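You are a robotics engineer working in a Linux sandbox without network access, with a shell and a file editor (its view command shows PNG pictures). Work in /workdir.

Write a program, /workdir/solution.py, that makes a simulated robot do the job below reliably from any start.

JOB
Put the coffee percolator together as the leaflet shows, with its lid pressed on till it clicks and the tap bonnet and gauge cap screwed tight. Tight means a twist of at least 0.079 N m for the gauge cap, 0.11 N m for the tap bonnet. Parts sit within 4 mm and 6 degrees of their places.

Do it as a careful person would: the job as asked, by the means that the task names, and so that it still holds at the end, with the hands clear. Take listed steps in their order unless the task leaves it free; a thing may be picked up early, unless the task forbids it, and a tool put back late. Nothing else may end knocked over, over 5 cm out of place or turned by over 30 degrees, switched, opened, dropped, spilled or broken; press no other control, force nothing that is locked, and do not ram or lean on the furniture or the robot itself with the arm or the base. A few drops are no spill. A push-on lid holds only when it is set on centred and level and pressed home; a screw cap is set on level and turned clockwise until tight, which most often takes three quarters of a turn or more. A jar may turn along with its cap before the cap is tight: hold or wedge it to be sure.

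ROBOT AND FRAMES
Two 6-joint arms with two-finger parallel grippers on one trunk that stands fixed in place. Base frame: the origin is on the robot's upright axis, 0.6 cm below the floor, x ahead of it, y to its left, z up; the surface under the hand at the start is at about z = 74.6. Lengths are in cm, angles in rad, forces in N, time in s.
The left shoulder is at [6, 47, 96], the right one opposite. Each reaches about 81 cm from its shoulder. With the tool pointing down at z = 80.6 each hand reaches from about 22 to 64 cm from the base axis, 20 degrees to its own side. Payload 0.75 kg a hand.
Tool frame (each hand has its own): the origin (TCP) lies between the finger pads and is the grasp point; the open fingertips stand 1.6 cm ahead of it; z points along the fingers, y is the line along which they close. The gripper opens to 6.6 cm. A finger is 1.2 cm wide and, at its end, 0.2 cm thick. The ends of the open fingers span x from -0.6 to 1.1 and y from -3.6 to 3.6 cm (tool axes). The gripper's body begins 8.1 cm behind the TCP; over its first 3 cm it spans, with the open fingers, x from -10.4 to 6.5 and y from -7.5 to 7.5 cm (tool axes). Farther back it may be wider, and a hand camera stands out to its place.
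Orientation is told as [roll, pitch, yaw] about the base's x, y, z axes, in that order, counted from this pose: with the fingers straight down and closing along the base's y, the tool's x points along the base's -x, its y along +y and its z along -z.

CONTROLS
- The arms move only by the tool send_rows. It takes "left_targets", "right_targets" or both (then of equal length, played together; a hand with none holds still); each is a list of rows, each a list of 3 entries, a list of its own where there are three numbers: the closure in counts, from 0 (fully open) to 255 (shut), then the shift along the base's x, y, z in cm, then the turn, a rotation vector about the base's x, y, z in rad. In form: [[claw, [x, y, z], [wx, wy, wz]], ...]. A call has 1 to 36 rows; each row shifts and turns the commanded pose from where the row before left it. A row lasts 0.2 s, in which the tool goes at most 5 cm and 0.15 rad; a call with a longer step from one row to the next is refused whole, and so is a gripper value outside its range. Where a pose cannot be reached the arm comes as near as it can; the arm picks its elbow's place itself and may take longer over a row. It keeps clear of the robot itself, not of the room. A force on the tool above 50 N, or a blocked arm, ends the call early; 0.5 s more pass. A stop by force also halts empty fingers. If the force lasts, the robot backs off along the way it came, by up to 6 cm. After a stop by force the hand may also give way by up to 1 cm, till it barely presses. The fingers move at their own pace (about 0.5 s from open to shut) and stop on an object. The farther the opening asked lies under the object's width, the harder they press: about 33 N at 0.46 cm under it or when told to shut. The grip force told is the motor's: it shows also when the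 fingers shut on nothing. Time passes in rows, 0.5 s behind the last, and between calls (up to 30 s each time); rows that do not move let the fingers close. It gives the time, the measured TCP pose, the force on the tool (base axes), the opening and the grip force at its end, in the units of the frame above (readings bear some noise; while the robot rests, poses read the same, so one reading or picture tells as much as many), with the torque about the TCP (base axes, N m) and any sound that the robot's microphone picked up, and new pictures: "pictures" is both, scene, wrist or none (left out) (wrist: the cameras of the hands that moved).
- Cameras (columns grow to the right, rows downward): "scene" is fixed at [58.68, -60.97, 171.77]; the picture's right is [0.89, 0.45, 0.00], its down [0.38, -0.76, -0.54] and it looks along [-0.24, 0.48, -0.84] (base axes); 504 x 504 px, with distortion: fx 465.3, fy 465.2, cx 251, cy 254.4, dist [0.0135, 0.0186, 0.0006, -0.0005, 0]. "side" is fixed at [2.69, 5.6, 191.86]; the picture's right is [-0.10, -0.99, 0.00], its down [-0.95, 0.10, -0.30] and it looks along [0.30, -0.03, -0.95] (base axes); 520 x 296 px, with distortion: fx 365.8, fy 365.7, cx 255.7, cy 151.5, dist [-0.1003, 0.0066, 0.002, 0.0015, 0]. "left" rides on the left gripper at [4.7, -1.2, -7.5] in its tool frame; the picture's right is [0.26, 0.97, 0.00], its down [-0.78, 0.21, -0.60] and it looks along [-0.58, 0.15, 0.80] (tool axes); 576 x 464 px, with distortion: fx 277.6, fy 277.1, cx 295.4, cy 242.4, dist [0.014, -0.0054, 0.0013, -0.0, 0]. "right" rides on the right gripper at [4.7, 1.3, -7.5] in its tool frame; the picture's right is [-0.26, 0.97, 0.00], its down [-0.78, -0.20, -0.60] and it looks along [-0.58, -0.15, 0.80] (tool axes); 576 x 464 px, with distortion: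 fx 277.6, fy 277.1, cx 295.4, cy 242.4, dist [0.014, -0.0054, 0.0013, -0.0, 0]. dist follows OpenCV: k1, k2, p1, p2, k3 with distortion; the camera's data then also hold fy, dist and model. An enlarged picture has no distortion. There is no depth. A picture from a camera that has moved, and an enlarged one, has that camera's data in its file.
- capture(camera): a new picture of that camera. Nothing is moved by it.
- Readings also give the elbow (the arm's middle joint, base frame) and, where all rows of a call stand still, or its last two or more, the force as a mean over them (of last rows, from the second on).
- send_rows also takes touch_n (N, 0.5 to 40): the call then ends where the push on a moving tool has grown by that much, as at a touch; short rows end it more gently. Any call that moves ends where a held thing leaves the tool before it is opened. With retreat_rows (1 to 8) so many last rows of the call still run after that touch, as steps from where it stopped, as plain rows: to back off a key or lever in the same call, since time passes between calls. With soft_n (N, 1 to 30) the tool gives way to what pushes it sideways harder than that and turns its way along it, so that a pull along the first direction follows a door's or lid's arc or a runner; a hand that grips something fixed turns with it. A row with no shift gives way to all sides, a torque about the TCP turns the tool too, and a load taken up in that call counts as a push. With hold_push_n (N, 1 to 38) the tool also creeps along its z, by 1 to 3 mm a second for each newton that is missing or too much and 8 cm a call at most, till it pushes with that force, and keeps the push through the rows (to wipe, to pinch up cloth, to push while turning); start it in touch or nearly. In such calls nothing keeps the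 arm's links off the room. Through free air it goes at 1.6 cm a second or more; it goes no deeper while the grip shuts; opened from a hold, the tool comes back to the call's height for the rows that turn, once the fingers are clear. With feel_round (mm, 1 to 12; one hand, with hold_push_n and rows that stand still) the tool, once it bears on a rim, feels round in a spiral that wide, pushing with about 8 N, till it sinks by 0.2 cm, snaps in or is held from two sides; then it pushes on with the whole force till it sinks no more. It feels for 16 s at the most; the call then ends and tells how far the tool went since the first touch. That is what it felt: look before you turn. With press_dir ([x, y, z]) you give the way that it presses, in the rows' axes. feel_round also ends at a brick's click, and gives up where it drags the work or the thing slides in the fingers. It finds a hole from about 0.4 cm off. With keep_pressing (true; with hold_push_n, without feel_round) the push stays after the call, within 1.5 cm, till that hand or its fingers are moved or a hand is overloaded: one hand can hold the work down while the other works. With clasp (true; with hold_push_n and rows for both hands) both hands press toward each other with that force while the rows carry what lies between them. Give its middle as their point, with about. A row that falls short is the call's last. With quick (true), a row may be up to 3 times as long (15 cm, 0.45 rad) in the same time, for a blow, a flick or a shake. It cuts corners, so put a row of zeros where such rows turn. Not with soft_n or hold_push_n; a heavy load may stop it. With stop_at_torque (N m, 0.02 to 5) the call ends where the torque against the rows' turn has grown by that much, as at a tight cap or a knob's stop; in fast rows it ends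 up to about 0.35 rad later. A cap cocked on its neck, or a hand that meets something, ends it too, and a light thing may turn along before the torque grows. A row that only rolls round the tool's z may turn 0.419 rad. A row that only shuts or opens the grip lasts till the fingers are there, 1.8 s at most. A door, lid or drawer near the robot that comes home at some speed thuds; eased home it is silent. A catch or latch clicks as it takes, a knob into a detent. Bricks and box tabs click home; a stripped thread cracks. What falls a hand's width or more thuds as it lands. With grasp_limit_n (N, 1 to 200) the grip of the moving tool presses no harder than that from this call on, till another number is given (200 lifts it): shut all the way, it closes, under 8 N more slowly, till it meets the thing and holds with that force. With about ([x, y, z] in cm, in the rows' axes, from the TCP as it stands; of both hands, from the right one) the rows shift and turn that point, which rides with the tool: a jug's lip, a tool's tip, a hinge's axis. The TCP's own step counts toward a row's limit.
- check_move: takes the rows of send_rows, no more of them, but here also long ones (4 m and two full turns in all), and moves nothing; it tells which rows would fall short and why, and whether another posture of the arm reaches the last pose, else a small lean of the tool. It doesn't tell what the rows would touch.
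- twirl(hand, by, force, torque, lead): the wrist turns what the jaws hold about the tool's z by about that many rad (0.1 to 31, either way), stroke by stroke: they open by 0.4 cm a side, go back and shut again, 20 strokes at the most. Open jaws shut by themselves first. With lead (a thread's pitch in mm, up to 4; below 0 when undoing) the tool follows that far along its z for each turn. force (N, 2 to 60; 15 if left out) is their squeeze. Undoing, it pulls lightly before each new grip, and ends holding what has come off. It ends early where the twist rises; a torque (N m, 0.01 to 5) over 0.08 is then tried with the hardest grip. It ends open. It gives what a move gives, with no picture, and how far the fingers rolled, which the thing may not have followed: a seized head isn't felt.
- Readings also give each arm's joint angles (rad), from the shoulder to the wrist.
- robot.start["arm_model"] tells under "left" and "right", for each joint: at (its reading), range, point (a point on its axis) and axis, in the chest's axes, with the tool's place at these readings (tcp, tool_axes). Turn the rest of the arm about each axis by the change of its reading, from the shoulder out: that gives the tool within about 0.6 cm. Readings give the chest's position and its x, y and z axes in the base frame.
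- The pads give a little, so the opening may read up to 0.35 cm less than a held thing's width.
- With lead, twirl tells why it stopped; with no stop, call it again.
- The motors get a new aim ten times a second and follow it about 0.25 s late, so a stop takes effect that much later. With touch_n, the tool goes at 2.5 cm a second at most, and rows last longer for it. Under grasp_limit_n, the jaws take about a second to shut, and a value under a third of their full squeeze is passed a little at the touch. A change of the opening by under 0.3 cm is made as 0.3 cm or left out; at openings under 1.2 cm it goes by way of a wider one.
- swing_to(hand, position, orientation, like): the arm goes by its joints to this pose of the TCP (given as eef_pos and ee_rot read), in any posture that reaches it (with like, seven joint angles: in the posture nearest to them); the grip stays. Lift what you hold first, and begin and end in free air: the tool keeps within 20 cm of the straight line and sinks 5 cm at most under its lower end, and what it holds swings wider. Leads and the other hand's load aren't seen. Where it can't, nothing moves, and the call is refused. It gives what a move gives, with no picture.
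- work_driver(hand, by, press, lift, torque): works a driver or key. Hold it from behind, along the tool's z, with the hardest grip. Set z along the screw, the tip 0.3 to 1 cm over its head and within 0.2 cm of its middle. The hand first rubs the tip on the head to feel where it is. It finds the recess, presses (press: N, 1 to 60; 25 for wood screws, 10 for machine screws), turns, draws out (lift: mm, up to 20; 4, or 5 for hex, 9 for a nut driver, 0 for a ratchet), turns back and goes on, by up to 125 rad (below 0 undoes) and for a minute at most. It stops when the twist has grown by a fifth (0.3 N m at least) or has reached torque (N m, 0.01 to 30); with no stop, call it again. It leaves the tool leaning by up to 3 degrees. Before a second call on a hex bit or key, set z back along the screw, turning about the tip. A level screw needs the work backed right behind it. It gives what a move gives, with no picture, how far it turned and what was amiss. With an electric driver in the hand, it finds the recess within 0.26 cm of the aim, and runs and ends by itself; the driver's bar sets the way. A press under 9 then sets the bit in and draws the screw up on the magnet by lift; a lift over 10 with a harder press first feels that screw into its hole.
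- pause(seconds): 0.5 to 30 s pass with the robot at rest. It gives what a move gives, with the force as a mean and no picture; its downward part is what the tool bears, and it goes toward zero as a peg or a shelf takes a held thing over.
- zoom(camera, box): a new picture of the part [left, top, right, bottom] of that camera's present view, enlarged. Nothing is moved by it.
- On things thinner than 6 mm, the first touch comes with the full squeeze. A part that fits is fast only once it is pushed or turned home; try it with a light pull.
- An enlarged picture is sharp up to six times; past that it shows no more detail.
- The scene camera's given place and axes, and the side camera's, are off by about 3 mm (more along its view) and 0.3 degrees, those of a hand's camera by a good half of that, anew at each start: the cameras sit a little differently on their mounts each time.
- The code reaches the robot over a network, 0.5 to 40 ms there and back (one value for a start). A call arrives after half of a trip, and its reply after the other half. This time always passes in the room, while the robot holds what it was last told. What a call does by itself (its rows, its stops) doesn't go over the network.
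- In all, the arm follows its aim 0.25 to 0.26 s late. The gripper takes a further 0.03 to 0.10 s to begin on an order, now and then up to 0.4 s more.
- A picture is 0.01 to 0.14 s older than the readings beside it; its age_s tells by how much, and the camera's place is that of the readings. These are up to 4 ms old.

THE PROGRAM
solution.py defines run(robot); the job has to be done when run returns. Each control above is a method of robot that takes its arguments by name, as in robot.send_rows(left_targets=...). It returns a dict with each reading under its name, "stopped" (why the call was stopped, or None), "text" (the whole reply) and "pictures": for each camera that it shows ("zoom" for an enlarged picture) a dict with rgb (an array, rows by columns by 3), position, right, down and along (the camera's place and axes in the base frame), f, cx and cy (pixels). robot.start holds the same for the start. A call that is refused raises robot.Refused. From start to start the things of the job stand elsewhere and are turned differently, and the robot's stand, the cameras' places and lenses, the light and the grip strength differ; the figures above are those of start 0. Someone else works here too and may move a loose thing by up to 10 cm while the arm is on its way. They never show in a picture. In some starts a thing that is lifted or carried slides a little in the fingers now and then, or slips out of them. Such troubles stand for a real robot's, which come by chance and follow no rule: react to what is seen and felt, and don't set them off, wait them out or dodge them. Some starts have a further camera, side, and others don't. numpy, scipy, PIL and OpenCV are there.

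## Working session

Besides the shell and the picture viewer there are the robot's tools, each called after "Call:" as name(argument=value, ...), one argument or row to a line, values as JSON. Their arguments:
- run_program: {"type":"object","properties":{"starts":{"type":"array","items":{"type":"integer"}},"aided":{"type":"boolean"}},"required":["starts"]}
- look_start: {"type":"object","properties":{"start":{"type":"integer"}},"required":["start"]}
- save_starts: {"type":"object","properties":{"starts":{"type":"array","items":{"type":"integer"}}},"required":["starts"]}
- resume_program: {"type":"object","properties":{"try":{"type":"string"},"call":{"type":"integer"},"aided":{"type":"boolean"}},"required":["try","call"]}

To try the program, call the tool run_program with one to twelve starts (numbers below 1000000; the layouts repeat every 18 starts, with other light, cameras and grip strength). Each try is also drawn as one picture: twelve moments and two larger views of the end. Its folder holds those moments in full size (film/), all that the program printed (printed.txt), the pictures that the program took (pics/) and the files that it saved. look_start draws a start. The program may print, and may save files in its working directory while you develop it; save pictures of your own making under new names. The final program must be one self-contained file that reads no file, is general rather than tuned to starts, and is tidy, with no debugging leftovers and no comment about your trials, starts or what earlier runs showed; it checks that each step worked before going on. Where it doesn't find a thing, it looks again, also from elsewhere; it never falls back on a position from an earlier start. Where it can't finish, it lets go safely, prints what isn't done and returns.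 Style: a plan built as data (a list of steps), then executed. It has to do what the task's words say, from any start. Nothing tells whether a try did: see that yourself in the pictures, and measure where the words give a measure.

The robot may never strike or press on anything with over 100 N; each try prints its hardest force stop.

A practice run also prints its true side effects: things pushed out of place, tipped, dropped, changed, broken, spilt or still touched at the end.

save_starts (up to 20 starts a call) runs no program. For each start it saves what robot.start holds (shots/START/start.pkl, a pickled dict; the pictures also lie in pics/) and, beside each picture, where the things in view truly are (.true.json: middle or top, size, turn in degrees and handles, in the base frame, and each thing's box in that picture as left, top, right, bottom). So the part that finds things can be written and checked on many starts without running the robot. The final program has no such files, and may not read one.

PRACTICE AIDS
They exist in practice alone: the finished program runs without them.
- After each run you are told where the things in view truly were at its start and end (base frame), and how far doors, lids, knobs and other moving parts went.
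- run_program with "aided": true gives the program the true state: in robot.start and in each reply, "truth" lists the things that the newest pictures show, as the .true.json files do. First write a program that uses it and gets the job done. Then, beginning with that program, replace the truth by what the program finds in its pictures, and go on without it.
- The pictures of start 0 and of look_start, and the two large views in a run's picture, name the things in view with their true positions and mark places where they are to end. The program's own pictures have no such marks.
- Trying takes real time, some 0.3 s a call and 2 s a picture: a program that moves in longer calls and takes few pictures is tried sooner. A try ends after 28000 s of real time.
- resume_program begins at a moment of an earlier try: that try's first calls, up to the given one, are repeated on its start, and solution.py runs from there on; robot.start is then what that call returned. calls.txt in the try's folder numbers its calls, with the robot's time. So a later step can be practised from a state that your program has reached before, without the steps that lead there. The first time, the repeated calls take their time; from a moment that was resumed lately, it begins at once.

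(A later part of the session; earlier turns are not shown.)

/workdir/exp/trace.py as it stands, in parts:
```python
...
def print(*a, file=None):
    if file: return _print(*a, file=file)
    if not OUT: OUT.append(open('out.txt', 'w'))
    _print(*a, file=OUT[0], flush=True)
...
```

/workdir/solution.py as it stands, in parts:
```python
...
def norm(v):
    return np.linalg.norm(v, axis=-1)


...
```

Call:
run_program(
  starts=[1030,1031,1032,1033,1034,1035,1036,1037,1038,1039],
  aided=false,
)

```text
start 1030: the program ran to its end; ended at 1625 s after 793 calls; force stops 0; side effects: none; picture: runs/058_start1030/film.png
truly, at the start (base frame, cm): percolator pot middle [58.2, 6.0, 84.2], turned 92.0 degrees; pump stem middle [34.4, 24.1, 81.0], turned 119.0 degrees; stem spring middle [40.3, 16.1, 75.3], turned 173.0 degrees; coffee basket middle [47.0, 27.5, 76.5], turned 178.0 degrees; water spreader middle [41.3, 47.8, 74.9], turned 99.0 degrees; gauge tube middle [51.0, -30.4, 79.9], turned -83.0 degrees; tap seal middle [39.6, 3.9, 75.3], turned -34.0 degrees; percolator lid middle [43.1, -17.4, 76.5], turned 98.0 degrees; gauge cap middle [50.7, -41.3, 75.3], turned 14.0 degrees; tap bonnet middle [39.8, -3.9, 76.0], turned 171.0 degrees
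truly, at the end (base frame, cm): percolator pot middle [37.6, 4.4, 84.2], turned -28.0 degrees; pump stem middle [40.0, 9.0, 87.0], turned -33.0 degrees; stem spring middle [40.0, 9.0, 85.8], turned 92.0 degrees; coffee basket middle [40.1, 9.0, 89.2], turned 173.0 degrees; water spreader middle [40.1, 9.0, 92.1], turned 172.0 degrees; gauge tube middle [34.4, -1.7, 87.4], turned -38.0 degrees; tap seal middle [31.9, -6.5, 82.9], turned -5.0 degrees; percolator lid middle [40.0, 8.9, 95.7], turned 6.0 degrees; gauge cap middle [34.4, -1.7, 91.9], turned 103.0 degrees; tap bonnet middle [31.8, -6.6, 84.9], turned -147.0 degrees
Done: find the pot and its parts.
Done: stand the pump stem in the well.
Done: slide the spring onto the stem.
Trouble while trying to slide the basket onto the stem: stopped in row 6 (left hand): the held thing left the tool; the commanded pose is now the measured one
Done: slide the basket onto the stem.
Done: lay the spreader on the basket.
Done: press the lid on till it clicks.
Done: push the seal into the tap.
Done: screw the tap bonnet tight.
Done: slide the gauge tube into its sockets.
Done: screw the gauge cap tight.
Done: take the hands away.

start 1031: the program ran to its end; ended at 1310 s after 676 calls; force stops 0; side effects: none; picture: runs/058_start1031/film.png
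truly, at the start (base frame, cm): percolator pot middle [52.4, 5.1, 84.4], turned -85.0 degrees; pump stem middle [34.0, -2.9, 81.2], turned -136.0 degrees; stem spring middle [28.2, 20.2, 75.5], turned 165.0 degrees; coffee basket middle [38.8, 23.1, 76.7], turned -1.0 degrees; water spreader middle [37.2, 39.5, 75.1], turned 163.0 degrees; gauge tube middle [47.9, -38.7, 80.1], turned -106.0 degrees; tap seal middle [32.7, -39.1, 75.5], turned 40.0 degrees; percolator lid middle [44.5, -22.0, 76.7], turned 91.0 degrees; gauge cap middle [47.2, -45.2, 75.5], turned 156.0 degrees; tap bonnet middle [31.3, -21.4, 76.2], turned -55.0 degrees; tube holder middle [47.9, -38.7, 75.9], turned -106.0 degrees; leaflet middle [60.9, 40.3, 87.7], turned -89.0 degrees
truly, at the end (base frame, cm): percolator pot middle [37.5, -3.6, 84.4], turned -32.0 degrees; pump stem middle [40.3, 0.8, 87.2], turned -170.0 degrees; stem spring middle [40.2, 0.8, 86.0], turned -108.0 degrees; coffee basket middle [40.2, 0.8, 89.4], turned 68.0 degrees; water spreader middle [40.2, 0.8, 92.3], turned -107.0 degrees; gauge tube middle [33.8, -9.4, 87.6], turned -131.0 degrees; percolator lid middle [40.2, 0.7, 95.9], turned -154.0 degrees; gauge cap middle [33.8, -9.4, 92.1], turned 104.0 degrees; tap bonnet middle [30.9, -14.1, 85.1], turned -168.0 degrees; tube holder middle [47.9, -38.7, 75.9], turned -106.0 degrees
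Done: find the pot and its parts.
Done: stand the pump stem in the well.
Done: slide the spring onto the stem.
Done: slide the basket onto the stem.
Done: lay the spreader on the basket.
Done: press the lid on till it clicks.
Done: push the seal into the tap.
Done: screw the tap bonnet tight.
Done: slide the gauge tube into its sockets.
Done: screw the gauge cap tight.
Done: take the hands away.

start 1032: the program ran to its end; ended at 1753 s after 854 calls; force stops 0; side effects: none; picture: runs/058_start1032/film.png
truly, at the start (base frame, cm): percolator pot middle [56.0, -11.4, 84.0], turned -84.0 degrees; pump stem middle [40.0, 7.7, 80.7], turned -63.0 degrees; stem spring middle [37.7, 15.4, 75.1], turned 114.0 degrees; coffee basket middle [51.6, 10.6, 76.2], turned -82.0 degrees; water spreader middle [47.7, 26.6, 74.7], turned -39.0 degrees; gauge tube middle [57.4, -54.2, 79.7], turned -68.0 degrees; tap seal middle [38.7, -21.8, 75.1], turned 93.0 degrees; percolator lid middle [52.1, -33.9, 76.3], turned 93.0 degrees; gauge cap middle [43.8, -51.6, 75.1], turned -32.0 degrees; tap bonnet middle [39.7, -29.0, 75.8], turned 97.0 degrees
truly, at the end (base frame, cm): percolator pot middle [45.1, -10.2, 84.0], turned -5.0 degrees; pump stem middle [45.5, -5.0, 86.7], turned 15.0 degrees; coffee basket middle [45.6, -5.0, 88.9], turned -90.0 degrees; water spreader middle [45.6, -5.0, 91.9], turned 0.0 degrees; gauge tube middle [44.5, -17.1, 87.2], turned -122.0 degrees; percolator lid middle [45.5, -5.1, 95.5], turned 56.0 degrees; gauge cap middle [44.5, -17.0, 91.7], turned 124.0 degrees; tap bonnet middle [44.1, -22.5, 84.7], turned 130.0 degrees; stand mixer plug middle [42.2, 83.2, 99.0], turned 93.0 degrees; stand mixer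 cord middle [47.3, 80.6, 92.8]
Done: find the pot and its parts.
Done: stand the pump stem in the well.
Done: slide the spring onto the stem.
Done: slide the basket onto the stem.
Trouble while trying to lay the spreader on the basket: stopped in row 7 (left hand): the held thing left the tool; the commanded pose is now the measured one
Done: lay the spreader on the basket.
Done: press the lid on till it clicks.
Done: push the seal into the tap.
Done: screw the tap bonnet tight.
Done: slide the gauge tube into its sockets.
Done: screw the gauge cap tight.
Done: take the hands away.

start 1033: the program ran to its end; ended at 1459 s after 699 calls; force stops 0; side effects: none; picture: runs/058_start1033/film.png
truly, at the start (base frame, cm): percolator pot middle [47.2, -12.0, 83.0], turned -92.0 degrees; pump stem middle [28.5, 3.6, 79.8], turned 134.0 degrees; stem spring middle [45.3, 23.3, 74.1], turned 123.0 degrees; coffee basket middle [40.8, 6.7, 75.3], turned -88.0 degrees; water spreader middle [34.2, 19.8, 73.7], turned -9.0 degrees; gauge tube middle [33.7, -54.7, 78.7], turned -63.0 degrees; tap seal middle [28.8, -8.5, 74.1], turned -22.0 degrees; percolator lid middle [38.8, -36.3, 75.3], turned 90.0 degrees; gauge cap middle [25.9, -35.7, 74.1], turned 26.0 degrees; tap bonnet middle [26.9, -17.5, 74.8], turned 130.0 degrees; leaflet middle [57.8, 23.9, 86.3], turned -90.0 degrees
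truly, at the end (base frame, cm): percolator pot middle [34.1, 0.3, 83.0], turned -74.0 degrees; pump stem middle [39.1, 1.7, 85.8], turned 96.0 degrees; stem spring middle [39.1, 1.7, 84.6], turned 98.0 degrees; coffee basket middle [39.1, 1.7, 88.0], turned -51.0 degrees; water spreader middle [39.0, 1.7, 90.9], turned 99.0 degrees; gauge tube middle [27.5, -1.6, 86.2], turned 133.0 degrees; tap seal middle [22.3, -3.2, 81.8], turned -95.0 degrees; percolator lid middle [39.0, 1.8, 94.6], turned -118.0 degrees; gauge cap middle [27.5, -1.6, 90.8], turned -93.0 degrees; tap bonnet middle [22.2, -3.2, 83.8], turned 32.0 degrees; tube holder middle [33.8, -54.8, 74.5], turned -63.0 degrees; stand mixer middle [61.2, 73.1, 101.7], turned 90.0 degrees; stand mixer head middle [60.2, 73.1, 119.1], turned to -0.0 degrees (shut 0.0, open 50.0)
truly, parts that move: stand mixer head turns from 0 (shut) to 50 (open) degrees: -0 at the start, -0 to -0 on the way, -0 at the end
Done: find the pot and its parts.
Done: stand the pump stem in the well.
Done: slide the spring onto the stem.
Done: slide the basket onto the stem.
Done: lay the spreader on the basket.
Done: press the lid on till it clicks.
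Done: push the seal into the tap.
Done: screw the tap bonnet tight.
Done: slide the gauge tube into its sockets.
Done: screw the gauge cap tight.
Done: take the hands away.

start 1034: the program ran to its end; ended at 1421 s after 701 calls; force stops 0; side effects: none; picture: runs/058_start1034/film.png
truly, at the start (base frame, cm): percolator pot middle [54.6, -4.9, 84.6], turned -91.0 degrees; pump stem middle [35.2, 14.4, 81.3], turned -39.0 degrees; stem spring middle [33.7, -6.0, 75.7], turned -68.0 degrees; coffee basket middle [47.0, 16.1, 76.8], turned -69.0 degrees; water spreader middle [38.5, 34.0, 75.3], turned -131.0 degrees; gauge tube middle [44.9, -46.3, 80.3], turned -73.0 degrees; tap seal middle [38.8, -42.7, 75.7], turned -91.0 degrees; percolator lid middle [45.0, -26.9, 76.9], turned 89.0 degrees; gauge cap middle [30.7, -24.9, 75.7], turned -88.0 degrees; tap bonnet middle [36.7, -53.6, 76.4], turned -19.0 degrees; tube holder middle [44.9, -46.3, 76.1], turned -73.0 degrees; leaflet middle [66.0, -40.6, 87.8], turned 92.0 degrees; leaflet middle [64.5, 33.4, 87.8], turned -88.0 degrees
truly, at the end (base frame, cm): percolator pot middle [35.7, 0.0, 84.6], turned -68.0 degrees; pump stem middle [40.6, 1.9, 87.3], turned -2.0 degrees; coffee basket middle [40.6, 1.9, 89.5], turned -64.0 degrees; water spreader middle [40.7, 1.9, 92.4], turned -6.0 degrees; gauge tube middle [29.4, -2.6, 87.8], turned 126.0 degrees; percolator lid middle [40.5, 1.9, 96.1], turned -115.0 degrees; gauge cap middle [29.4, -2.6, 92.3], turned -38.0 degrees; tap bonnet middle [24.3, -4.7, 85.3], turned 22.0 degrees; tube holder middle [45.0, -46.4, 76.1], turned -73.0 degrees; stand mixer plug middle [37.9, 89.6, 99.6], turned 92.0 degrees
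truly, parts that move: stand mixer head turns from 0 (shut) to 50 (open) degrees: -0 at the start, -0 to -0 on the way, -0 at the end
Done: find the pot and its parts.
Done: stand the pump stem in the well.
Done: slide the spring onto the stem.
Done: slide the basket onto the stem.
Done: lay the spreader on the basket.
Done: press the lid on till it clicks.
Done: push the seal into the tap.
Done: screw the tap bonnet tight.
Done: slide the gauge tube into its sockets.
Trouble while trying to screw the gauge cap tight: the gauge cap is no longer where it was seen
Done: screw the gauge cap tight.
Done: take the hands away.

start 1035: the program ran to its end; ended at 1347 s after 684 calls; force stops 0; side effects: none; picture: runs/058_start1035/film.png
truly, at the start (base frame, cm): percolator pot middle [46.0, 1.8, 83.6], turned -86.0 degrees; pump stem middle [27.3, 8.5, 80.3], turned -105.0 degrees; stem spring middle [43.8, 44.3, 74.7], turned 4.0 degrees; coffee basket middle [35.4, 20.6, 75.8], turned -99.0 degrees; water spreader middle [33.0, 34.5, 74.3], turned -80.0 degrees; gauge tube middle [38.1, -37.7, 79.3], turned -88.0 degrees; tap seal middle [29.5, -16.0, 74.7], turned 55.0 degrees; percolator lid middle [41.3, -21.7, 75.9], turned 94.0 degrees; gauge cap middle [30.1, -29.2, 74.7], turned 172.0 degrees; tap bonnet middle [30.0, -37.0, 75.4], turned -75.0 degrees; tube holder middle [38.1, -37.7, 75.1], turned -88.0 degrees; leaflet middle [61.9, -33.7, 86.8], turned 94.0 degrees; brass cross middle [70.6, -6.8, 76.7], turned 94.0 degrees
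truly, at the end (base frame, cm): percolator pot middle [35.1, -4.4, 83.6], turned -53.0 degrees; pump stem middle [39.3, -1.3, 86.3], turned 168.0 degrees; coffee basket middle [39.3, -1.3, 88.5], turned -21.0 degrees; water spreader middle [39.3, -1.3, 91.5], turned 43.0 degrees; gauge tube middle [29.6, -8.6, 86.8], turned 54.0 degrees; tap seal middle [25.2, -11.8, 82.3], turned 99.0 degrees; percolator lid middle [39.2, -1.3, 95.1], turned -8.0 degrees; gauge cap middle [29.6, -8.5, 91.3], turned -6.0 degrees; tap bonnet middle [25.2, -11.8, 84.3], turned -143.0 degrees; tube holder middle [38.2, -37.7, 75.1], turned -88.0 degrees
truly, parts that move: stand mixer head turns from 0 (shut) to 50 (open) degrees: -0 at the start, -0 to -0 on the way, -0 at the end
Done: find the pot and its parts.
Done: stand the pump stem in the well.
Done: slide the spring onto the stem.
Done: slide the basket onto the stem.
Done: lay the spreader on the basket.
Done: press the lid on till it clicks.
Done: push the seal into the tap.
Trouble while trying to screw the tap bonnet tight: there is no room to take hold of the tap bonnet
Done: screw the tap bonnet tight.
Done: slide the gauge tube into its sockets.
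Done: screw the gauge cap tight.
Done: take the hands away.

start 1036: the program ran to its end; ended at 2042 s after 940 calls; force stops 0; side effects: none; picture: runs/058_start1036/film.png
truly, at the start (base frame, cm): percolator pot middle [55.9, -5.8, 83.7], turned -87.0 degrees; pump stem middle [33.6, 15.4, 80.5], turned 180.0 degrees; stem spring middle [31.7, 2.7, 74.8], turned 43.0 degrees; coffee basket middle [47.1, 12.9, 76.0], turned -91.0 degrees; water spreader middle [40.3, 32.8, 74.4], turned 131.0 degrees; tap seal middle [34.7, -5.8, 74.8], turned 92.0 degrees; percolator lid middle [46.2, -30.1, 76.0], turned 92.0 degrees; gauge cap middle [39.5, -42.7, 74.8], turned -13.0 degrees; tap bonnet middle [32.6, -26.0, 75.5], turned -165.0 degrees; leaflet middle [64.0, 31.2, 87.0], turned -88.0 degrees; tube holder middle [49.8, -49.5, 75.2], turned -85.0 degrees; leaflet middle [66.4, -42.8, 87.0], turned 92.0 degrees; brass cross middle [75.9, -16.1, 76.8], turned 92.0 degrees
truly, at the end (base frame, cm): percolator pot middle [44.3, -11.0, 83.7], turned -38.0 degrees; pump stem middle [47.4, -7.0, 86.5], turned 108.0 degrees; stem spring middle [47.4, -7.1, 85.3], turned 110.0 degrees; coffee basket middle [47.4, -7.1, 88.7], turned -87.0 degrees; water spreader middle [47.4, -7.1, 91.6], turned -31.0 degrees; gauge tube middle [40.0, -16.4, 86.9], turned -39.0 degrees; tap seal middle [36.6, -20.7, 82.5], turned -86.0 degrees; percolator lid middle [47.5, -7.0, 95.2], turned -26.0 degrees; gauge cap middle [40.0, -16.4, 91.4], turned 153.0 degrees; tap bonnet middle [36.6, -20.7, 84.4], turned 143.0 degrees; tube holder middle [50.1, -49.5, 75.2], turned -85.0 degrees
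truly, parts that move: stand mixer head turns from 0 (shut) to 50 (open) degrees: -0 at the start, -0 to -0 on the way, -0 at the end
Done: find the pot and its parts.
Trouble while trying to stand the pump stem in the well: stopped in row 8 (left hand): the held thing left the tool; the commanded pose is now the measured one
Done: stand the pump stem in the well.
Trouble while trying to slide the spring onto the stem: the stem spring is no longer where it was seen
Trouble while trying to slide the spring onto the stem: the stem spring can't be put down the way it sits in the fingers
Done: slide the spring onto the stem.
Done: slide the basket onto the stem.
Done: lay the spreader on the basket.
Done: press the lid on till it clicks.
Done: push the seal into the tap.
Done: screw the tap bonnet tight.
Done: slide the gauge tube into its sockets.
Done: screw the gauge cap tight.
Done: take the hands away.

start 1037: the program ran to its end; ended at 1421 s after 729 calls; force stops 0; side effects: none; picture: runs/058_start1037/film.png
truly, at the start (base frame, cm): percolator pot middle [52.7, -1.0, 84.6], turned -100.0 degrees; pump stem middle [33.2, 5.3, 81.4], turned -10.0 degrees; stem spring middle [51.5, 26.6, 75.7], turned -91.0 degrees; coffee basket middle [40.0, 25.7, 76.9], turned 156.0 degrees; water spreader middle [40.2, 43.3, 75.3], turned -122.0 degrees; gauge tube middle [38.1, -42.0, 80.3], turned -98.0 degrees; tap seal middle [37.9, 15.1, 75.7], turned -60.0 degrees; percolator lid middle [43.6, -25.9, 76.9], turned 94.0 degrees; gauge cap middle [47.7, -50.9, 75.7], turned -36.0 degrees; tap bonnet middle [30.9, -20.3, 76.4], turned 95.0 degrees; tube holder middle [38.1, -42.0, 76.1], turned -98.0 degrees
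truly, at the end (base frame, cm): percolator pot middle [38.0, 1.6, 84.6], turned -83.0 degrees; pump stem middle [43.2, 2.1, 87.4], turned -93.0 degrees; coffee basket middle [43.2, 2.1, 89.6], turned -149.0 degrees; water spreader middle [43.2, 2.1, 92.5], turned 23.0 degrees; gauge tube middle [31.1, 0.8, 87.8], turned 59.0 degrees; tap seal middle [25.8, 0.2, 83.4], turned -69.0 degrees; percolator lid middle [43.1, 2.1, 96.1], turned -153.0 degrees; gauge cap middle [31.2, 0.8, 92.3], turned 14.0 degrees; tap bonnet middle [25.7, 0.2, 85.3], turned -41.0 degrees; tube holder middle [38.2, -42.0, 76.1], turned -98.0 degrees
Done: find the pot and its parts.
Done: stand the pump stem in the well.
Done: slide the spring onto the stem.
Done: slide the basket onto the stem.
Done: lay the spreader on the basket.
Done: press the lid on till it clicks.
Done: push the seal into the tap.
Done: screw the tap bonnet tight.
Done: slide the gauge tube into its sockets.
Done: screw the gauge cap tight.
Done: take the hands away.

start 1038: the program ran to its end; ended at 1517 s after 733 calls; force stops 0; side effects: none; picture: runs/058_start1038/film.png
truly, at the start (base frame, cm): percolator pot middle [55.6, 9.7, 84.2], turned -87.0 degrees; pump stem middle [36.6, 11.3, 81.0], turned -88.0 degrees; stem spring middle [38.2, 36.2, 75.3], turned -86.0 degrees; coffee basket middle [47.3, 30.1, 76.5], turned -83.0 degrees; water spreader middle [39.7, 53.5, 74.9], turned -6.0 degrees; gauge tube middle [56.2, -27.9, 79.9], turned -104.0 degrees; tap seal middle [39.1, -14.9, 75.3], turned -144.0 degrees; percolator lid middle [51.2, -14.0, 76.5], turned 97.0 degrees; gauge cap middle [49.5, -26.9, 75.3], turned 75.0 degrees; tap bonnet middle [39.5, -20.8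, 76.0], turned 106.0 degrees; leaflet middle [64.3, 46.8, 87.5], turned -82.0 degrees
truly, at the end (base frame, cm): percolator pot middle [40.0, -2.9, 84.2], turned -36.0 degrees; pump stem middle [42.9, 1.2, 87.0], turned -130.0 degrees; stem spring middle [42.9, 1.2, 85.8], turned 95.0 degrees; coffee basket middle [43.0, 1.2, 89.2], turned 130.0 degrees; water spreader middle [43.0, 1.3, 92.1], turned 146.0 degrees; gauge tube middle [36.0, -8.5, 87.4], turned 38.0 degrees; tap seal middle [32.8, -12.9, 83.0], turned 107.0 degrees; percolator lid middle [43.0, 1.3, 95.7], turned 69.0 degrees; gauge cap middle [36.0, -8.5, 91.9], turned -72.0 degrees; tap bonnet middle [32.8, -12.9, 84.9], turned -156.0 degrees
Done: find the pot and its parts.
Done: stand the pump stem in the well.
Done: slide the spring onto the stem.
Done: slide the basket onto the stem.
Done: lay the spreader on the basket.
Done: press the lid on till it clicks.
Done: push the seal into the tap.
Trouble while trying to screw the tap bonnet tight: the tap bonnet is no longer where it was seen
Done: screw the tap bonnet tight.
Done: slide the gauge tube into its sockets.
Done: screw the gauge cap tight.
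Done: take the hands away.

start 1039: the program ran to its end; ended at 1568 s after 765 calls; force stops 0; side effects: none; picture: runs/058_start1039/film.png
truly, at the start (base frame, cm): percolator pot middle [56.0, -11.0, 84.7], turned -88.0 degrees; pump stem middle [38.6, 5.4, 81.4], turned -126.0 degrees; stem spring middle [51.4, 37.9, 75.8], turned 11.0 degrees; coffee basket middle [49.4, 11.5, 76.9], turned -93.0 degrees; water spreader middle [48.4, 24.6, 75.4], turned 179.0 degrees; gauge tube middle [45.4, -46.9, 80.4], turned -105.0 degrees; tap seal middle [38.9, -22.0, 75.8], turned 102.0 degrees; percolator lid middle [48.7, -33.3, 77.0], turned 95.0 degrees; gauge cap middle [38.2, -53.4, 75.8], turned 63.0 degrees; tap bonnet middle [54.0, -57.0, 76.5], turned 155.0 degrees; tube holder middle [45.4, -46.9, 76.2], turned -105.0 degrees; leaflet middle [69.4, -45.8, 87.9], turned 92.0 degrees; leaflet middle [67.3, 26.4, 87.9], turned -87.0 degrees
truly, at the end (base frame, cm): percolator pot middle [37.1, -6.6, 84.7], turned -47.0 degrees; pump stem middle [40.9, -3.1, 87.4], turned -85.0 degrees; stem spring middle [40.9, -3.0, 86.2], turned -139.0 degrees; coffee basket middle [40.9, -3.0, 89.6], turned -105.0 degrees; water spreader middle [40.9, -3.0, 92.5], turned 46.0 degrees; gauge tube middle [32.1, -11.2, 87.9], turned 57.0 degrees; tap seal middle [28.0, -15.0, 83.4], turned 0.0 degrees; percolator lid middle [40.8, -3.1, 96.2], turned -36.0 degrees; gauge cap middle [32.1, -11.3, 92.4], turned 178.0 degrees; tap bonnet middle [28.0, -15.0, 85.4], turned 96.0 degrees; tube holder middle [45.4, -46.9, 76.2], turned -105.0 degrees
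truly, parts that move: stand mixer beater turns from 0 (shut) to 180 (open) degrees: 0 at the start, 0 to 0 on the way, 0 at the end
Done: find the pot and its parts.
Done: stand the pump stem in the well.
Done: slide the spring onto the stem.
Done: slide the basket onto the stem.
Done: lay the spreader on the basket.
Trouble while trying to press the lid on till it clicks: stopped in row 8 (right hand): the held thing left the tool; the commanded pose is now the measured one
Done: press the lid on till it clicks.
Done: push the seal into the tap.
Done: screw the tap bonnet tight.
Done: slide the gauge tube into its sockets.
Done: screw the gauge cap tight.
Done: take the hands away.
```

```bash
cd /workdir && cmp solution.py /tmp/final_058.py && echo same && wc -l solution.py && python -m py_compile solution.py && grep -n "open(\|imwrite\|pickle\|truth\|\.save(" solution.py | head
```

```text
same
2334 solution.py
```

Call:
run_program(
  starts=[1040,1041,1042,1043,1044,1045,1046,1047],
  aided=false,
)

```text
start 1040: the program ran to its end; ended at 1304 s after 673 calls; force stops 0; side effects: none; picture: runs/059_start1040/film.png
truly, at the start (base frame, cm): percolator pot middle [49.7, 3.1, 84.2], turned -94.0 degrees; pump stem middle [31.9, 33.3, 80.9], turned 174.0 degrees; stem spring middle [27.9, 25.0, 75.3], turned 122.0 degrees; coffee basket middle [40.5, 23.3, 76.4], turned -77.0 degrees; water spreader middle [44.1, 39.6, 74.9], turned 128.0 degrees; gauge tube middle [43.0, -33.6, 79.9], turned -93.0 degrees; tap seal middle [33.8, -39.5, 75.3], turned 13.0 degrees; percolator lid middle [44.8, -20.6, 76.5], turned 94.0 degrees; gauge cap middle [32.2, -19.4, 75.3], turned 3.0 degrees; tap bonnet middle [47.0, -44.9, 76.0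], turned -19.0 degrees; tube holder middle [43.0, -33.6, 75.7], turned -93.0 degrees
truly, at the end (base frame, cm): percolator pot middle [36.6, -4.5, 84.2], turned -51.0 degrees; pump stem middle [40.5, -1.3, 86.9], turned -16.0 degrees; coffee basket middle [40.5, -1.4, 89.1], turned 4.0 degrees; water spreader middle [40.5, -1.4, 92.1], turned -168.0 degrees; gauge tube middle [31.3, -8.8, 87.4], turned -44.0 degrees; percolator lid middle [40.6, -1.3, 95.7], turned 25.0 degrees; gauge cap middle [31.3, -8.8, 91.9], turned -66.0 degrees; tap bonnet middle [27.0, -12.3, 84.9], turned 23.0 degrees; tube holder middle [42.9, -33.6, 75.7], turned -92.0 degrees
Done: find the pot and its parts.
Done: stand the pump stem in the well.
Done: slide the spring onto the stem.
Done: slide the basket onto the stem.
Done: lay the spreader on the basket.
Done: press the lid on till it clicks.
Done: push the seal into the tap.
Done: screw the tap bonnet tight.
Done: slide the gauge tube into its sockets.
Done: screw the gauge cap tight.
Done: take the hands away.

start 1041: the program ran to its end; ended at 1408 s after 707 calls; force stops 0; side effects: none; picture: runs/059_start1041/film.png
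truly, at the start (base frame, cm): percolator pot middle [56.2, 8.7, 84.5], turned -92.0 degrees; pump stem middle [34.1, 7.8, 81.3], turned 175.0 degrees; stem spring middle [32.3, 19.4, 75.6], turned 14.0 degrees; coffee basket middle [47.2, 28.7, 76.8], turned -85.0 degrees; water spreader middle [41.9, 44.5, 75.2], turned 26.0 degrees; gauge tube middle [49.4, -31.4, 80.2], turned -102.0 degrees; tap seal middle [33.0, -18.3, 75.6], turned -134.0 degrees; percolator lid middle [44.5, -17.3, 76.8], turned 95.0 degrees; gauge cap middle [42.7, -34.5, 75.6], turned 144.0 degrees; tap bonnet middle [49.7, -40.3, 76.3], turned 171.0 degrees; tube holder middle [49.4, -31.4, 76.0], turned -102.0 degrees; leaflet middle [69.7, -26.6, 87.8], turned 95.0 degrees
truly, at the end (base frame, cm): percolator pot middle [36.6, -4.8, 84.5], turned -46.0 degrees; pump stem middle [40.3, -1.3, 87.3], turned 108.0 degrees; coffee basket middle [40.3, -1.3, 89.5], turned 104.0 degrees; water spreader middle [40.4, -1.2, 92.4], turned -175.0 degrees; gauge tube middle [31.6, -9.5, 87.7], turned -165.0 degrees; tap seal middle [27.7, -13.4, 83.3], turned -81.0 degrees; percolator lid middle [40.4, -1.3, 96.1], turned 29.0 degrees; gauge cap middle [31.7, -9.5, 92.3], turned -175.0 degrees; tap bonnet middle [27.7, -13.3, 85.3], turned -154.0 degrees
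Done: find the pot and its parts.
Done: stand the pump stem in the well.
Done: slide the spring onto the stem.
Done: slide the basket onto the stem.
Done: lay the spreader on the basket.
Done: press the lid on till it clicks.
Done: push the seal into the tap.
Done: screw the tap bonnet tight.
Done: slide the gauge tube into its sockets.
Trouble while trying to screw the gauge cap tight: the gauge cap is no longer where it was seen
Done: screw the gauge cap tight.
Done: take the hands away.

start 1042: the program ran to its end; ended at 1617 s after 772 calls; force stops 0; side effects: none; picture: runs/059_start1042/film.png
truly, at the start (base frame, cm): percolator pot middle [45.9, -1.4, 83.6], turned -94.0 degrees; pump stem middle [30.4, 17.2, 80.3], turned 151.0 degrees; stem spring middle [28.4, 4.0, 74.7], turned 17.0 degrees; coffee basket middle [43.4, 19.9, 75.8], turned 73.0 degrees; water spreader middle [42.5, 37.7, 74.3], turned -93.0 degrees; gauge tube middle [48.3, -40.2, 79.3], turned -90.0 degrees; tap seal middle [38.2, -46.4, 74.7], turned 103.0 degrees; percolator lid middle [38.2, -25.7, 75.9], turned 92.0 degrees; gauge cap middle [37.6, -38.9, 74.7], turned -84.0 degrees; tap bonnet middle [27.0, -6.5, 75.4], turned 78.0 degrees; tube holder middle [48.3, -40.2, 75.1], turned -90.0 degrees; leaflet middle [61.9, -36.7, 86.9], turned 91.0 degrees; leaflet middle [61.3, 37.3, 86.9], turned -89.0 degrees
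truly, at the end (base frame, cm): percolator pot middle [39.9, -5.1, 83.6], turned -33.0 degrees; pump stem middle [42.7, -0.7, 86.3], turned -138.0 degrees; coffee basket middle [42.7, -0.7, 88.5], turned 142.0 degrees; water spreader middle [42.7, -0.7, 91.5], turned 39.0 degrees; gauge tube middle [36.2, -10.8, 86.8], turned -66.0 degrees; tap seal middle [33.2, -15.4, 82.4], turned -131.0 degrees; percolator lid middle [42.7, -0.7, 95.1], turned 13.0 degrees; gauge cap middle [36.2, -10.8, 91.3], turned 92.0 degrees; tap bonnet middle [33.2, -15.4, 84.3], turned 178.0 degrees; tube holder middle [48.3, -40.2, 75.1], turned -90.0 degrees
Done: find the pot and its parts.
Done: stand the pump stem in the well.
Trouble while trying to slide the spring onto the stem: there is no room to take hold of the stem spring
Done: slide the spring onto the stem.
Done: slide the basket onto the stem.
Done: lay the spreader on the basket.
Done: press the lid on till it clicks.
Done: push the seal into the tap.
Done: screw the tap bonnet tight.
Done: slide the gauge tube into its sockets.
Done: screw the gauge cap tight.
Done: take the hands away.

start 1043: the program ran to its end; ended at 1574 s after 740 calls; force stops 0; side effects: none; picture: runs/059_start1043/film.png
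truly, at the start (base frame, cm): percolator pot middle [47.7, 8.8, 84.4], turned -83.0 degrees; pump stem middle [27.3, 23.4, 81.1], turned 65.0 degrees; stem spring middle [42.8, 36.9, 75.5], turned 72.0 degrees; coffee basket middle [38.8, 27.1, 76.6], turned 99.0 degrees; water spreader middle [33.9, 46.5, 75.1], turned 49.0 degrees; gauge tube middle [47.1, -33.8, 80.1], turned -101.0 degrees; tap seal middle [28.5, 4.9, 75.5], turned -160.0 degrees; percolator lid middle [39.9, -18.2, 76.7], turned 94.0 degrees; gauge cap middle [40.3, -36.1, 75.5], turned -7.0 degrees; tap bonnet middle [27.5, 10.7, 76.2], turned -78.0 degrees; leaflet middle [58.9, 46.6, 87.6], turned -85.0 degrees; tube holder middle [47.1, -33.8, 75.9], turned -101.0 degrees; leaflet middle [64.4, -27.2, 87.6], turned 95.0 degrees
truly, at the end (base frame, cm): percolator pot middle [37.5, 2.9, 84.4], turned -70.0 degrees; pump stem middle [42.4, 4.7, 87.1], turned -107.0 degrees; coffee basket middle [42.4, 4.7, 89.3], turned -7.0 degrees; water spreader middle [42.3, 4.6, 92.2], turned -178.0 degrees; gauge tube middle [31.0, 0.6, 87.6], turned -51.0 degrees; percolator lid middle [42.3, 4.7, 95.9], turned -57.0 degrees; gauge cap middle [31.0, 0.6, 92.1], turned -157.0 degrees; tap bonnet middle [25.9, -1.3, 85.1], turned -130.0 degrees; tube holder middle [47.3, -33.7, 75.9], turned -101.0 degrees; leaflet middle [58.9, 46.6, 87.6], turned -85.0 degrees
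Done: find the pot and its parts.
Done: stand the pump stem in the well.
Done: slide the spring onto the stem.
Done: slide the basket onto the stem.
Done: lay the spreader on the basket.
Done: press the lid on till it clicks.
Done: push the seal into the tap.
Trouble while trying to screw the tap bonnet tight: the tap bonnet is no longer where it was seen
Done: screw the tap bonnet tight.
Done: slide the gauge tube into its sockets.
Done: screw the gauge cap tight.
Done: take the hands away.

start 1044: the program ran to its end; ended at 1350 s after 699 calls; force stops 0; side effects: none; picture: runs/059_start1044/film.png
truly, at the start (base frame, cm): percolator pot middle [49.8, -0.7, 84.6], turned -96.0 degrees; pump stem middle [35.6, 30.5, 81.4], turned -108.0 degrees; stem spring middle [29.3, 10.7, 75.7], turned 29.0 degrees; coffee basket middle [44.0, 19.8, 76.9], turned -177.0 degrees; water spreader middle [46.3, 34.0, 75.3], turned 74.0 degrees; gauge tube middle [48.0, -38.4, 80.3], turned -93.0 degrees; tap seal middle [38.3, -42.0, 75.7], turned 46.0 degrees; percolator lid middle [43.1, -22.9, 76.9], turned 88.0 degrees; gauge cap middle [43.0, -47.7, 75.7], turned 136.0 degrees; tap bonnet middle [33.1, -36.0, 76.4], turned -12.0 degrees; tube holder middle [48.0, -38.4, 76.1], turned -93.0 degrees
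truly, at the end (base frame, cm): percolator pot middle [37.7, -6.6, 84.6], turned -30.0 degrees; pump stem middle [40.2, -2.2, 87.4], turned 133.0 degrees; coffee basket middle [40.2, -2.2, 89.5], turned -70.0 degrees; water spreader middle [40.2, -2.2, 92.5], turned -73.0 degrees; gauge tube middle [34.3, -12.5, 87.8], turned 40.0 degrees; tap seal middle [31.5, -17.4, 83.4], turned 145.0 degrees; percolator lid middle [40.2, -2.2, 96.1], turned -134.0 degrees; gauge cap middle [34.2, -12.6, 92.3], turned 97.0 degrees; tap bonnet middle [31.5, -17.3, 85.3], turned -164.0 degrees; tube holder middle [47.8, -38.4, 76.1], turned -93.0 degrees
Done: find the pot and its parts.
Done: stand the pump stem in the well.
Done: slide the spring onto the stem.
Done: slide the basket onto the stem.
Done: lay the spreader on the basket.
Done: press the lid on till it clicks.
Done: push the seal into the tap.
Done: screw the tap bonnet tight.
Done: slide the gauge tube into its sockets.
Done: screw the gauge cap tight.
Done: take the hands away.

start 1045: the program ran to its end; ended at 1772 s after 860 calls; force stops 0; side effects: none; picture: runs/059_start1045/film.png
truly, at the start (base frame, cm): percolator pot middle [53.0, -0.1, 83.5], turned -98.0 degrees; pump stem middle [30.9, 33.9, 80.3], turned 62.0 degrees; stem spring middle [50.2, 33.0, 74.6], turned 103.0 degrees; coffee basket middle [41.7, 22.1, 75.8], turned -99.0 degrees; water spreader middle [39.6, 45.8, 74.2], turned -153.0 degrees; gauge tube middle [49.3, -40.3, 79.2], turned -97.0 degrees; tap seal middle [34.0, -40.5, 74.6], turned -123.0 degrees; percolator lid middle [39.8, -24.3, 75.8], turned 89.0 degrees; gauge cap middle [43.9, -49.5, 74.6], turned 82.0 degrees; tap bonnet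 middle [40.1, -41.2, 75.3], turned -23.0 degrees; tube holder middle [49.3, -40.3, 75.0], turned -97.0 degrees; leaflet middle [63.4, -37.9, 86.8], turned 89.0 degrees; leaflet middle [64.3, 36.2, 86.8], turned -90.0 degrees
truly, at the end (base frame, cm): percolator pot middle [37.5, -4.1, 83.5], turned -28.0 degrees; pump stem middle [39.9, 0.4, 86.3], turned 133.0 degrees; coffee basket middle [40.0, 0.3, 88.5], turned -89.0 degrees; water spreader middle [40.0, 0.3, 91.4], turned -95.0 degrees; gauge tube middle [34.2, -10.2, 86.7], turned 30.0 degrees; tap seal middle [31.6, -15.0, 82.3], turned 34.0 degrees; percolator lid middle [39.9, 0.4, 95.0], turned -14.0 degrees; gauge cap middle [34.2, -10.2, 91.2], turned 24.0 degrees; tap bonnet middle [31.6, -15.0, 84.2], turned -150.0 degrees; tube holder middle [49.4, -40.3, 75.0], turned -97.0 degrees
truly, parts that move: stand mixer head turns from 0 (shut) to 50 (open) degrees: -0 at the start, -0 to -0 on the way, -0 at the end
Done: find the pot and its parts.
Done: stand the pump stem in the well.
Done: slide the spring onto the stem.
Trouble while trying to slide the basket onto the stem: stopped in row 6 (left hand): the held thing left the tool; the commanded pose is now the measured one
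Done: slide the basket onto the stem.
Trouble while trying to lay the spreader on the basket: stopped in row 5 (left hand): the held thing left the tool; the commanded pose is now the measured one
Done: lay the spreader on the basket.
Done: press the lid on till it clicks.
Trouble while trying to push the seal into the tap: stopped in row 6 (right hand): the held thing left the tool; the commanded pose is now the measured one
Done: push the seal into the tap.
Done: screw the tap bonnet tight.
Done: slide the gauge tube into its sockets.
Done: screw the gauge cap tight.
Done: take the hands away.

start 1046: the program ran to its end; ended at 1410 s after 695 calls; force stops 0; side effects: none; picture: runs/059_start1046/film.png
truly, at the start (base frame, cm): percolator pot middle [49.1, -5.3, 84.1], turned 86.0 degrees; pump stem middle [28.7, 19.0, 80.9], turned 144.0 degrees; stem spring middle [31.3, 7.2, 75.2], turned -128.0 degrees; coffee basket middle [39.9, 13.3, 76.4], turned -93.0 degrees; water spreader middle [35.7, 36.8, 74.8], turned 31.0 degrees; gauge tube middle [41.5, -43.8, 79.8], turned -93.0 degrees; tap seal middle [26.1, 7.0, 75.2], turned 140.0 degrees; percolator lid middle [33.9, -29.5, 76.4], turned 91.0 degrees; gauge cap middle [34.0, -45.6, 75.2], turned -57.0 degrees; tap bonnet middle [33.8, -52.5, 75.9], turned 180.0 degrees; leaflet middle [57.7, 32.9, 87.4], turned -91.0 degrees; tube holder middle [41.5, -43.8, 75.6], turned -93.0 degrees; leaflet middle [56.1, -41.1, 87.4], turned 89.0 degrees; brass cross middle [67.1, -15.0, 77.2], turned 89.0 degrees
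truly, at the end (base frame, cm): percolator pot middle [32.0, -13.3, 84.1], turned 18.0 degrees; pump stem middle [30.4, -8.4, 86.9], turned 20.0 degrees; coffee basket middle [30.4, -8.4, 89.0], turned -56.0 degrees; water spreader middle [30.4, -8.3, 92.0], turned 155.0 degrees; gauge tube middle [34.0, -19.8, 87.3], turned 155.0 degrees; percolator lid middle [30.4, -8.4, 95.6], turned -144.0 degrees; gauge cap middle [34.1, -19.8, 91.8], turned 66.0 degrees; tap bonnet middle [35.7, -25.1, 84.8], turned -42.0 degrees; tube holder middle [41.3, -43.8, 75.6], turned -93.0 degrees; leaflet middle [56.1, -41.1, 87.4], turned 89.0 degrees; stand mixer plug middle [33.5, 90.2, 99.1], turned 89.0 degrees; stand mixer cord middle [38.5, 87.3, 92.9]
truly, parts that move: stand mixer head turns from 0 (shut) to 50 (open) degrees: -0 at the start, -0 to -0 on the way, -0 at the end; stand mixer beater turns from 0 (shut) to 180 (open) degrees: 0 at the start, 0 to 0 on the way, 0 at the end
Done: find the pot and its parts.
Done: stand the pump stem in the well.
Done: slide the spring onto the stem.
Done: slide the basket onto the stem.
Done: lay the spreader on the basket.
Done: press the lid on till it clicks.
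Done: push the seal into the tap.
Done: screw the tap bonnet tight.
Done: slide the gauge tube into its sockets.
Done: screw the gauge cap tight.
Done: take the hands away.

start 1047: the program ran to its end; ended at 1583 s after 758 calls; force stops 0; side effects: none; picture: runs/059_start1047/film.png
truly, at the start (base frame, cm): percolator pot middle [53.0, -0.1, 84.8], turned -92.0 degrees; pump stem middle [34.0, 33.2, 81.6], turned -170.0 degrees; stem spring middle [35.2, 22.6, 75.9], turned 110.0 degrees; coffee basket middle [45.3, 23.0, 77.1], turned -66.0 degrees; water spreader middle [41.1, 45.1, 75.5], turned -15.0 degrees; gauge tube middle [45.3, -40.6, 80.5], turned -105.0 degrees; tap seal middle [42.5, -46.9, 75.9], turned 112.0 degrees; percolator lid middle [42.7, -24.3, 77.1], turned 87.0 degrees; gauge cap middle [33.0, -39.6, 75.9], turned 97.0 degrees; tap bonnet middle [28.9, -27.6, 76.6], turned -128.0 degrees; tube holder middle [45.3, -40.6, 76.3], turned -105.0 degrees
truly, at the end (base frame, cm): percolator pot middle [37.2, -5.1, 84.8], turned -18.0 degrees; pump stem middle [38.9, -0.2, 87.6], turned -86.0 degrees; stem spring middle [38.9, -0.3, 86.4], turned -132.0 degrees; coffee basket middle [38.9, -0.3, 89.8], turned -42.0 degrees; water spreader middle [38.9, -0.3, 92.7], turned 139.0 degrees; gauge tube middle [35.1, -11.6, 88.0], turned 74.0 degrees; tap seal middle [33.4, -16.8, 83.6], turned -17.0 degrees; percolator lid middle [38.9, -0.2, 96.3], turned -135.0 degrees; gauge cap middle [35.1, -11.6, 92.5], turned -118.0 degrees; tap bonnet middle [33.3, -16.8, 85.5], turned 161.0 degrees; tube holder middle [45.4, -40.5, 76.3], turned -105.0 degrees
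Done: find the pot and its parts.
Done: stand the pump stem in the well.
Done: slide the spring onto the stem.
Trouble while trying to slide the basket onto the stem: stopped in row 5 (left hand): the held thing left the tool; the commanded pose is now the measured one
Done: slide the basket onto the stem.
Done: lay the spreader on the basket.
Done: press the lid on till it clicks.
Done: push the seal into the tap.
Done: screw the tap bonnet tight.
Done: slide the gauge tube into its sockets.
Done: screw the gauge cap tight.
Done: take the hands away.
```

```bash
cd /workdir && python - <<'E'
import numpy as np
# true end places: pot, stem, basket, spreader, lid, tube, cap, bonnet
d={1040:[[36.6,-4.5,84.2],[40.5,-1.3,86.9],[40.5,-1.4,89.1],[40.5,-1.4,92.1],[40.6,-1.3,95.7],[31.3,-8.8,87.4],[31.3,-8.8,91.9],[27.0,-12.3,84.9]],
1041:[[36.6,-4.8,84.5],[40.3,-1.3,87.3],[40.3,-1.3,89.5],[40.4,-1.2,92.4],[40.4,-1.3,96.1],[31.6,-9.5,87.7],[31.7,-9.5,92.3],[27.7,-13.3,85.3]],
1042:[[39.9,-5.1,83.6],[42.7,-0.7,86.3],[42.7,-0.7,88.5],[42.7,-0.7,91.5],[42.7,-0.7,95.1],[36.2,-10.8,86.8],[36.2,-10.8,91.3],[33.2,-15.4,84.3]],
1043:[[37.5,2.9,84.4],[42.4,4.7,87.1],[42.4,4.7,89.3],[42.3,4.6,92.2],[42.3,4.7,95.9],[31.0,0.6,87.6],[31.0,0.6,92.1],[25.9,-1.3,85.1]],
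1044:[[37.7,-6.6,84.6],[40.2,-2.2,87.4],[40.2,-2.2,89.5],[40.2,-2.2,92.5],[40.2,-2.2,96.1],[34.3,-12.5,87.8],[34.2,-12.6,92.3],[31.5,-17.3,85.3]],
1045:[[37.5,-4.1,83.5],[39.9,0.4,86.3],[40.0,0.3,88.5],[40.0,0.3,91.4],[39.9,0.4,95.0],[34.2,-10.2,86.7],[34.2,-10.2,91.2],[31.6,-15.0,84.2]],
1046:[[32.0,-13.3,84.1],[30.4,-8.4,86.9],[30.4,-8.4,89.0],[30.4,-8.3,92.0],[30.4,-8.4,95.6],[34.0,-19.8,87.3],[34.1,-19.8,91.8],[35.7,-25.1,84.8]],
1047:[[37.2,-5.1,84.8],[38.9,-0.2,87.6],[38.9,-0.3,89.8],[38.9,-0.3,92.7],[38.9,-0.2,96.3],[35.1,-11.6,88.0],[35.1,-11.6,92.5],[33.3,-16.8,85.5]]}
print('      height over pot middle: stem basket spreader lid tube cap bonnet | distance from pot middle')
for s,v in d.items():
    v=np.array(v); print(s,np.round(v[1:,2]-v[0,2],1),np.round(np.linalg.norm(v[1:,:2]-v[0,:2],axis=1),1))
E
cmp solution.py /tmp/final_058.py && echo unchanged
```

```text
      height over pot middle: stem basket spreader lid tube cap bonnet | distance from pot middle
1040 [ 2.7  4.9  7.9 11.5  3.2  7.7  0.7] [ 5.   5.   5.   5.1  6.8  6.8 12.4]
1041 [ 2.8  5.   7.9 11.6  3.2  7.8  0.8] [ 5.1  5.1  5.2  5.2  6.9  6.8 12.3]
1042 [ 2.7  4.9  7.9 11.5  3.2  7.7  0.7] [ 5.2  5.2  5.2  5.2  6.8  6.8 12.3]
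1043 [ 2.7  4.9  7.8 11.5  3.2  7.7  0.7] [ 5.2  5.2  5.1  5.1  6.9  6.9 12.3]
1044 [ 2.8  4.9  7.9 11.5  3.2  7.7  0.7] [ 5.1  5.1  5.1  5.1  6.8  6.9 12.4]
1045 [ 2.8  5.   7.9 11.5  3.2  7.7  0.7] [ 5.1  5.1  5.1  5.1  6.9  6.9 12.4]
1046 [ 2.8  4.9  7.9 11.5  3.2  7.7  0.7] [ 5.2  5.2  5.2  5.2  6.8  6.8 12.4]
1047 [ 2.8  5.   7.9 11.5  3.2  7.7  0.7] [ 5.2  5.1  5.1  5.2  6.8  6.8 12.3]
unchanged
```

View /workdir/runs/059_start1045/film.png

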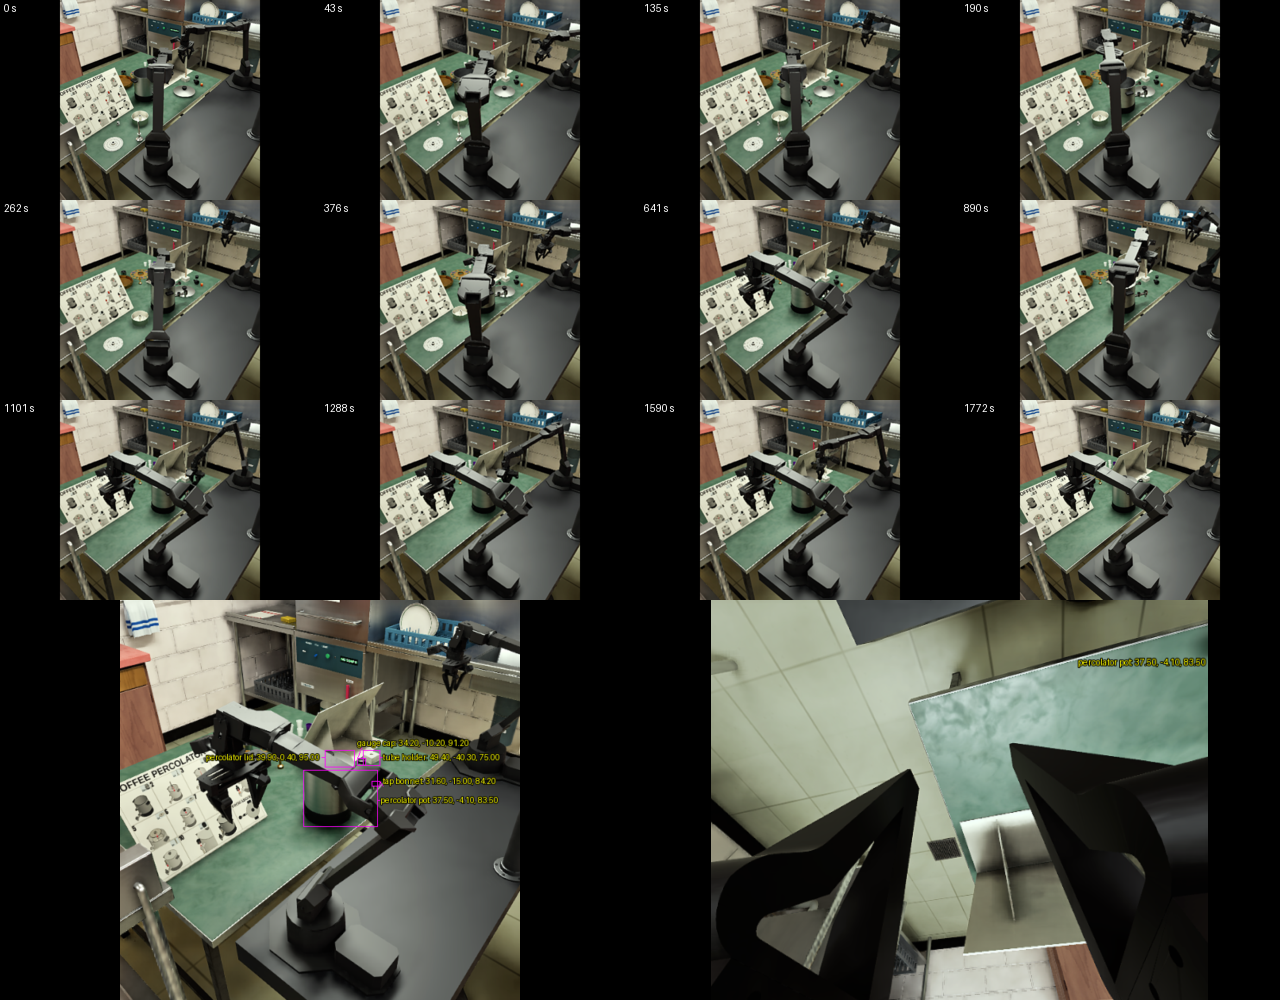

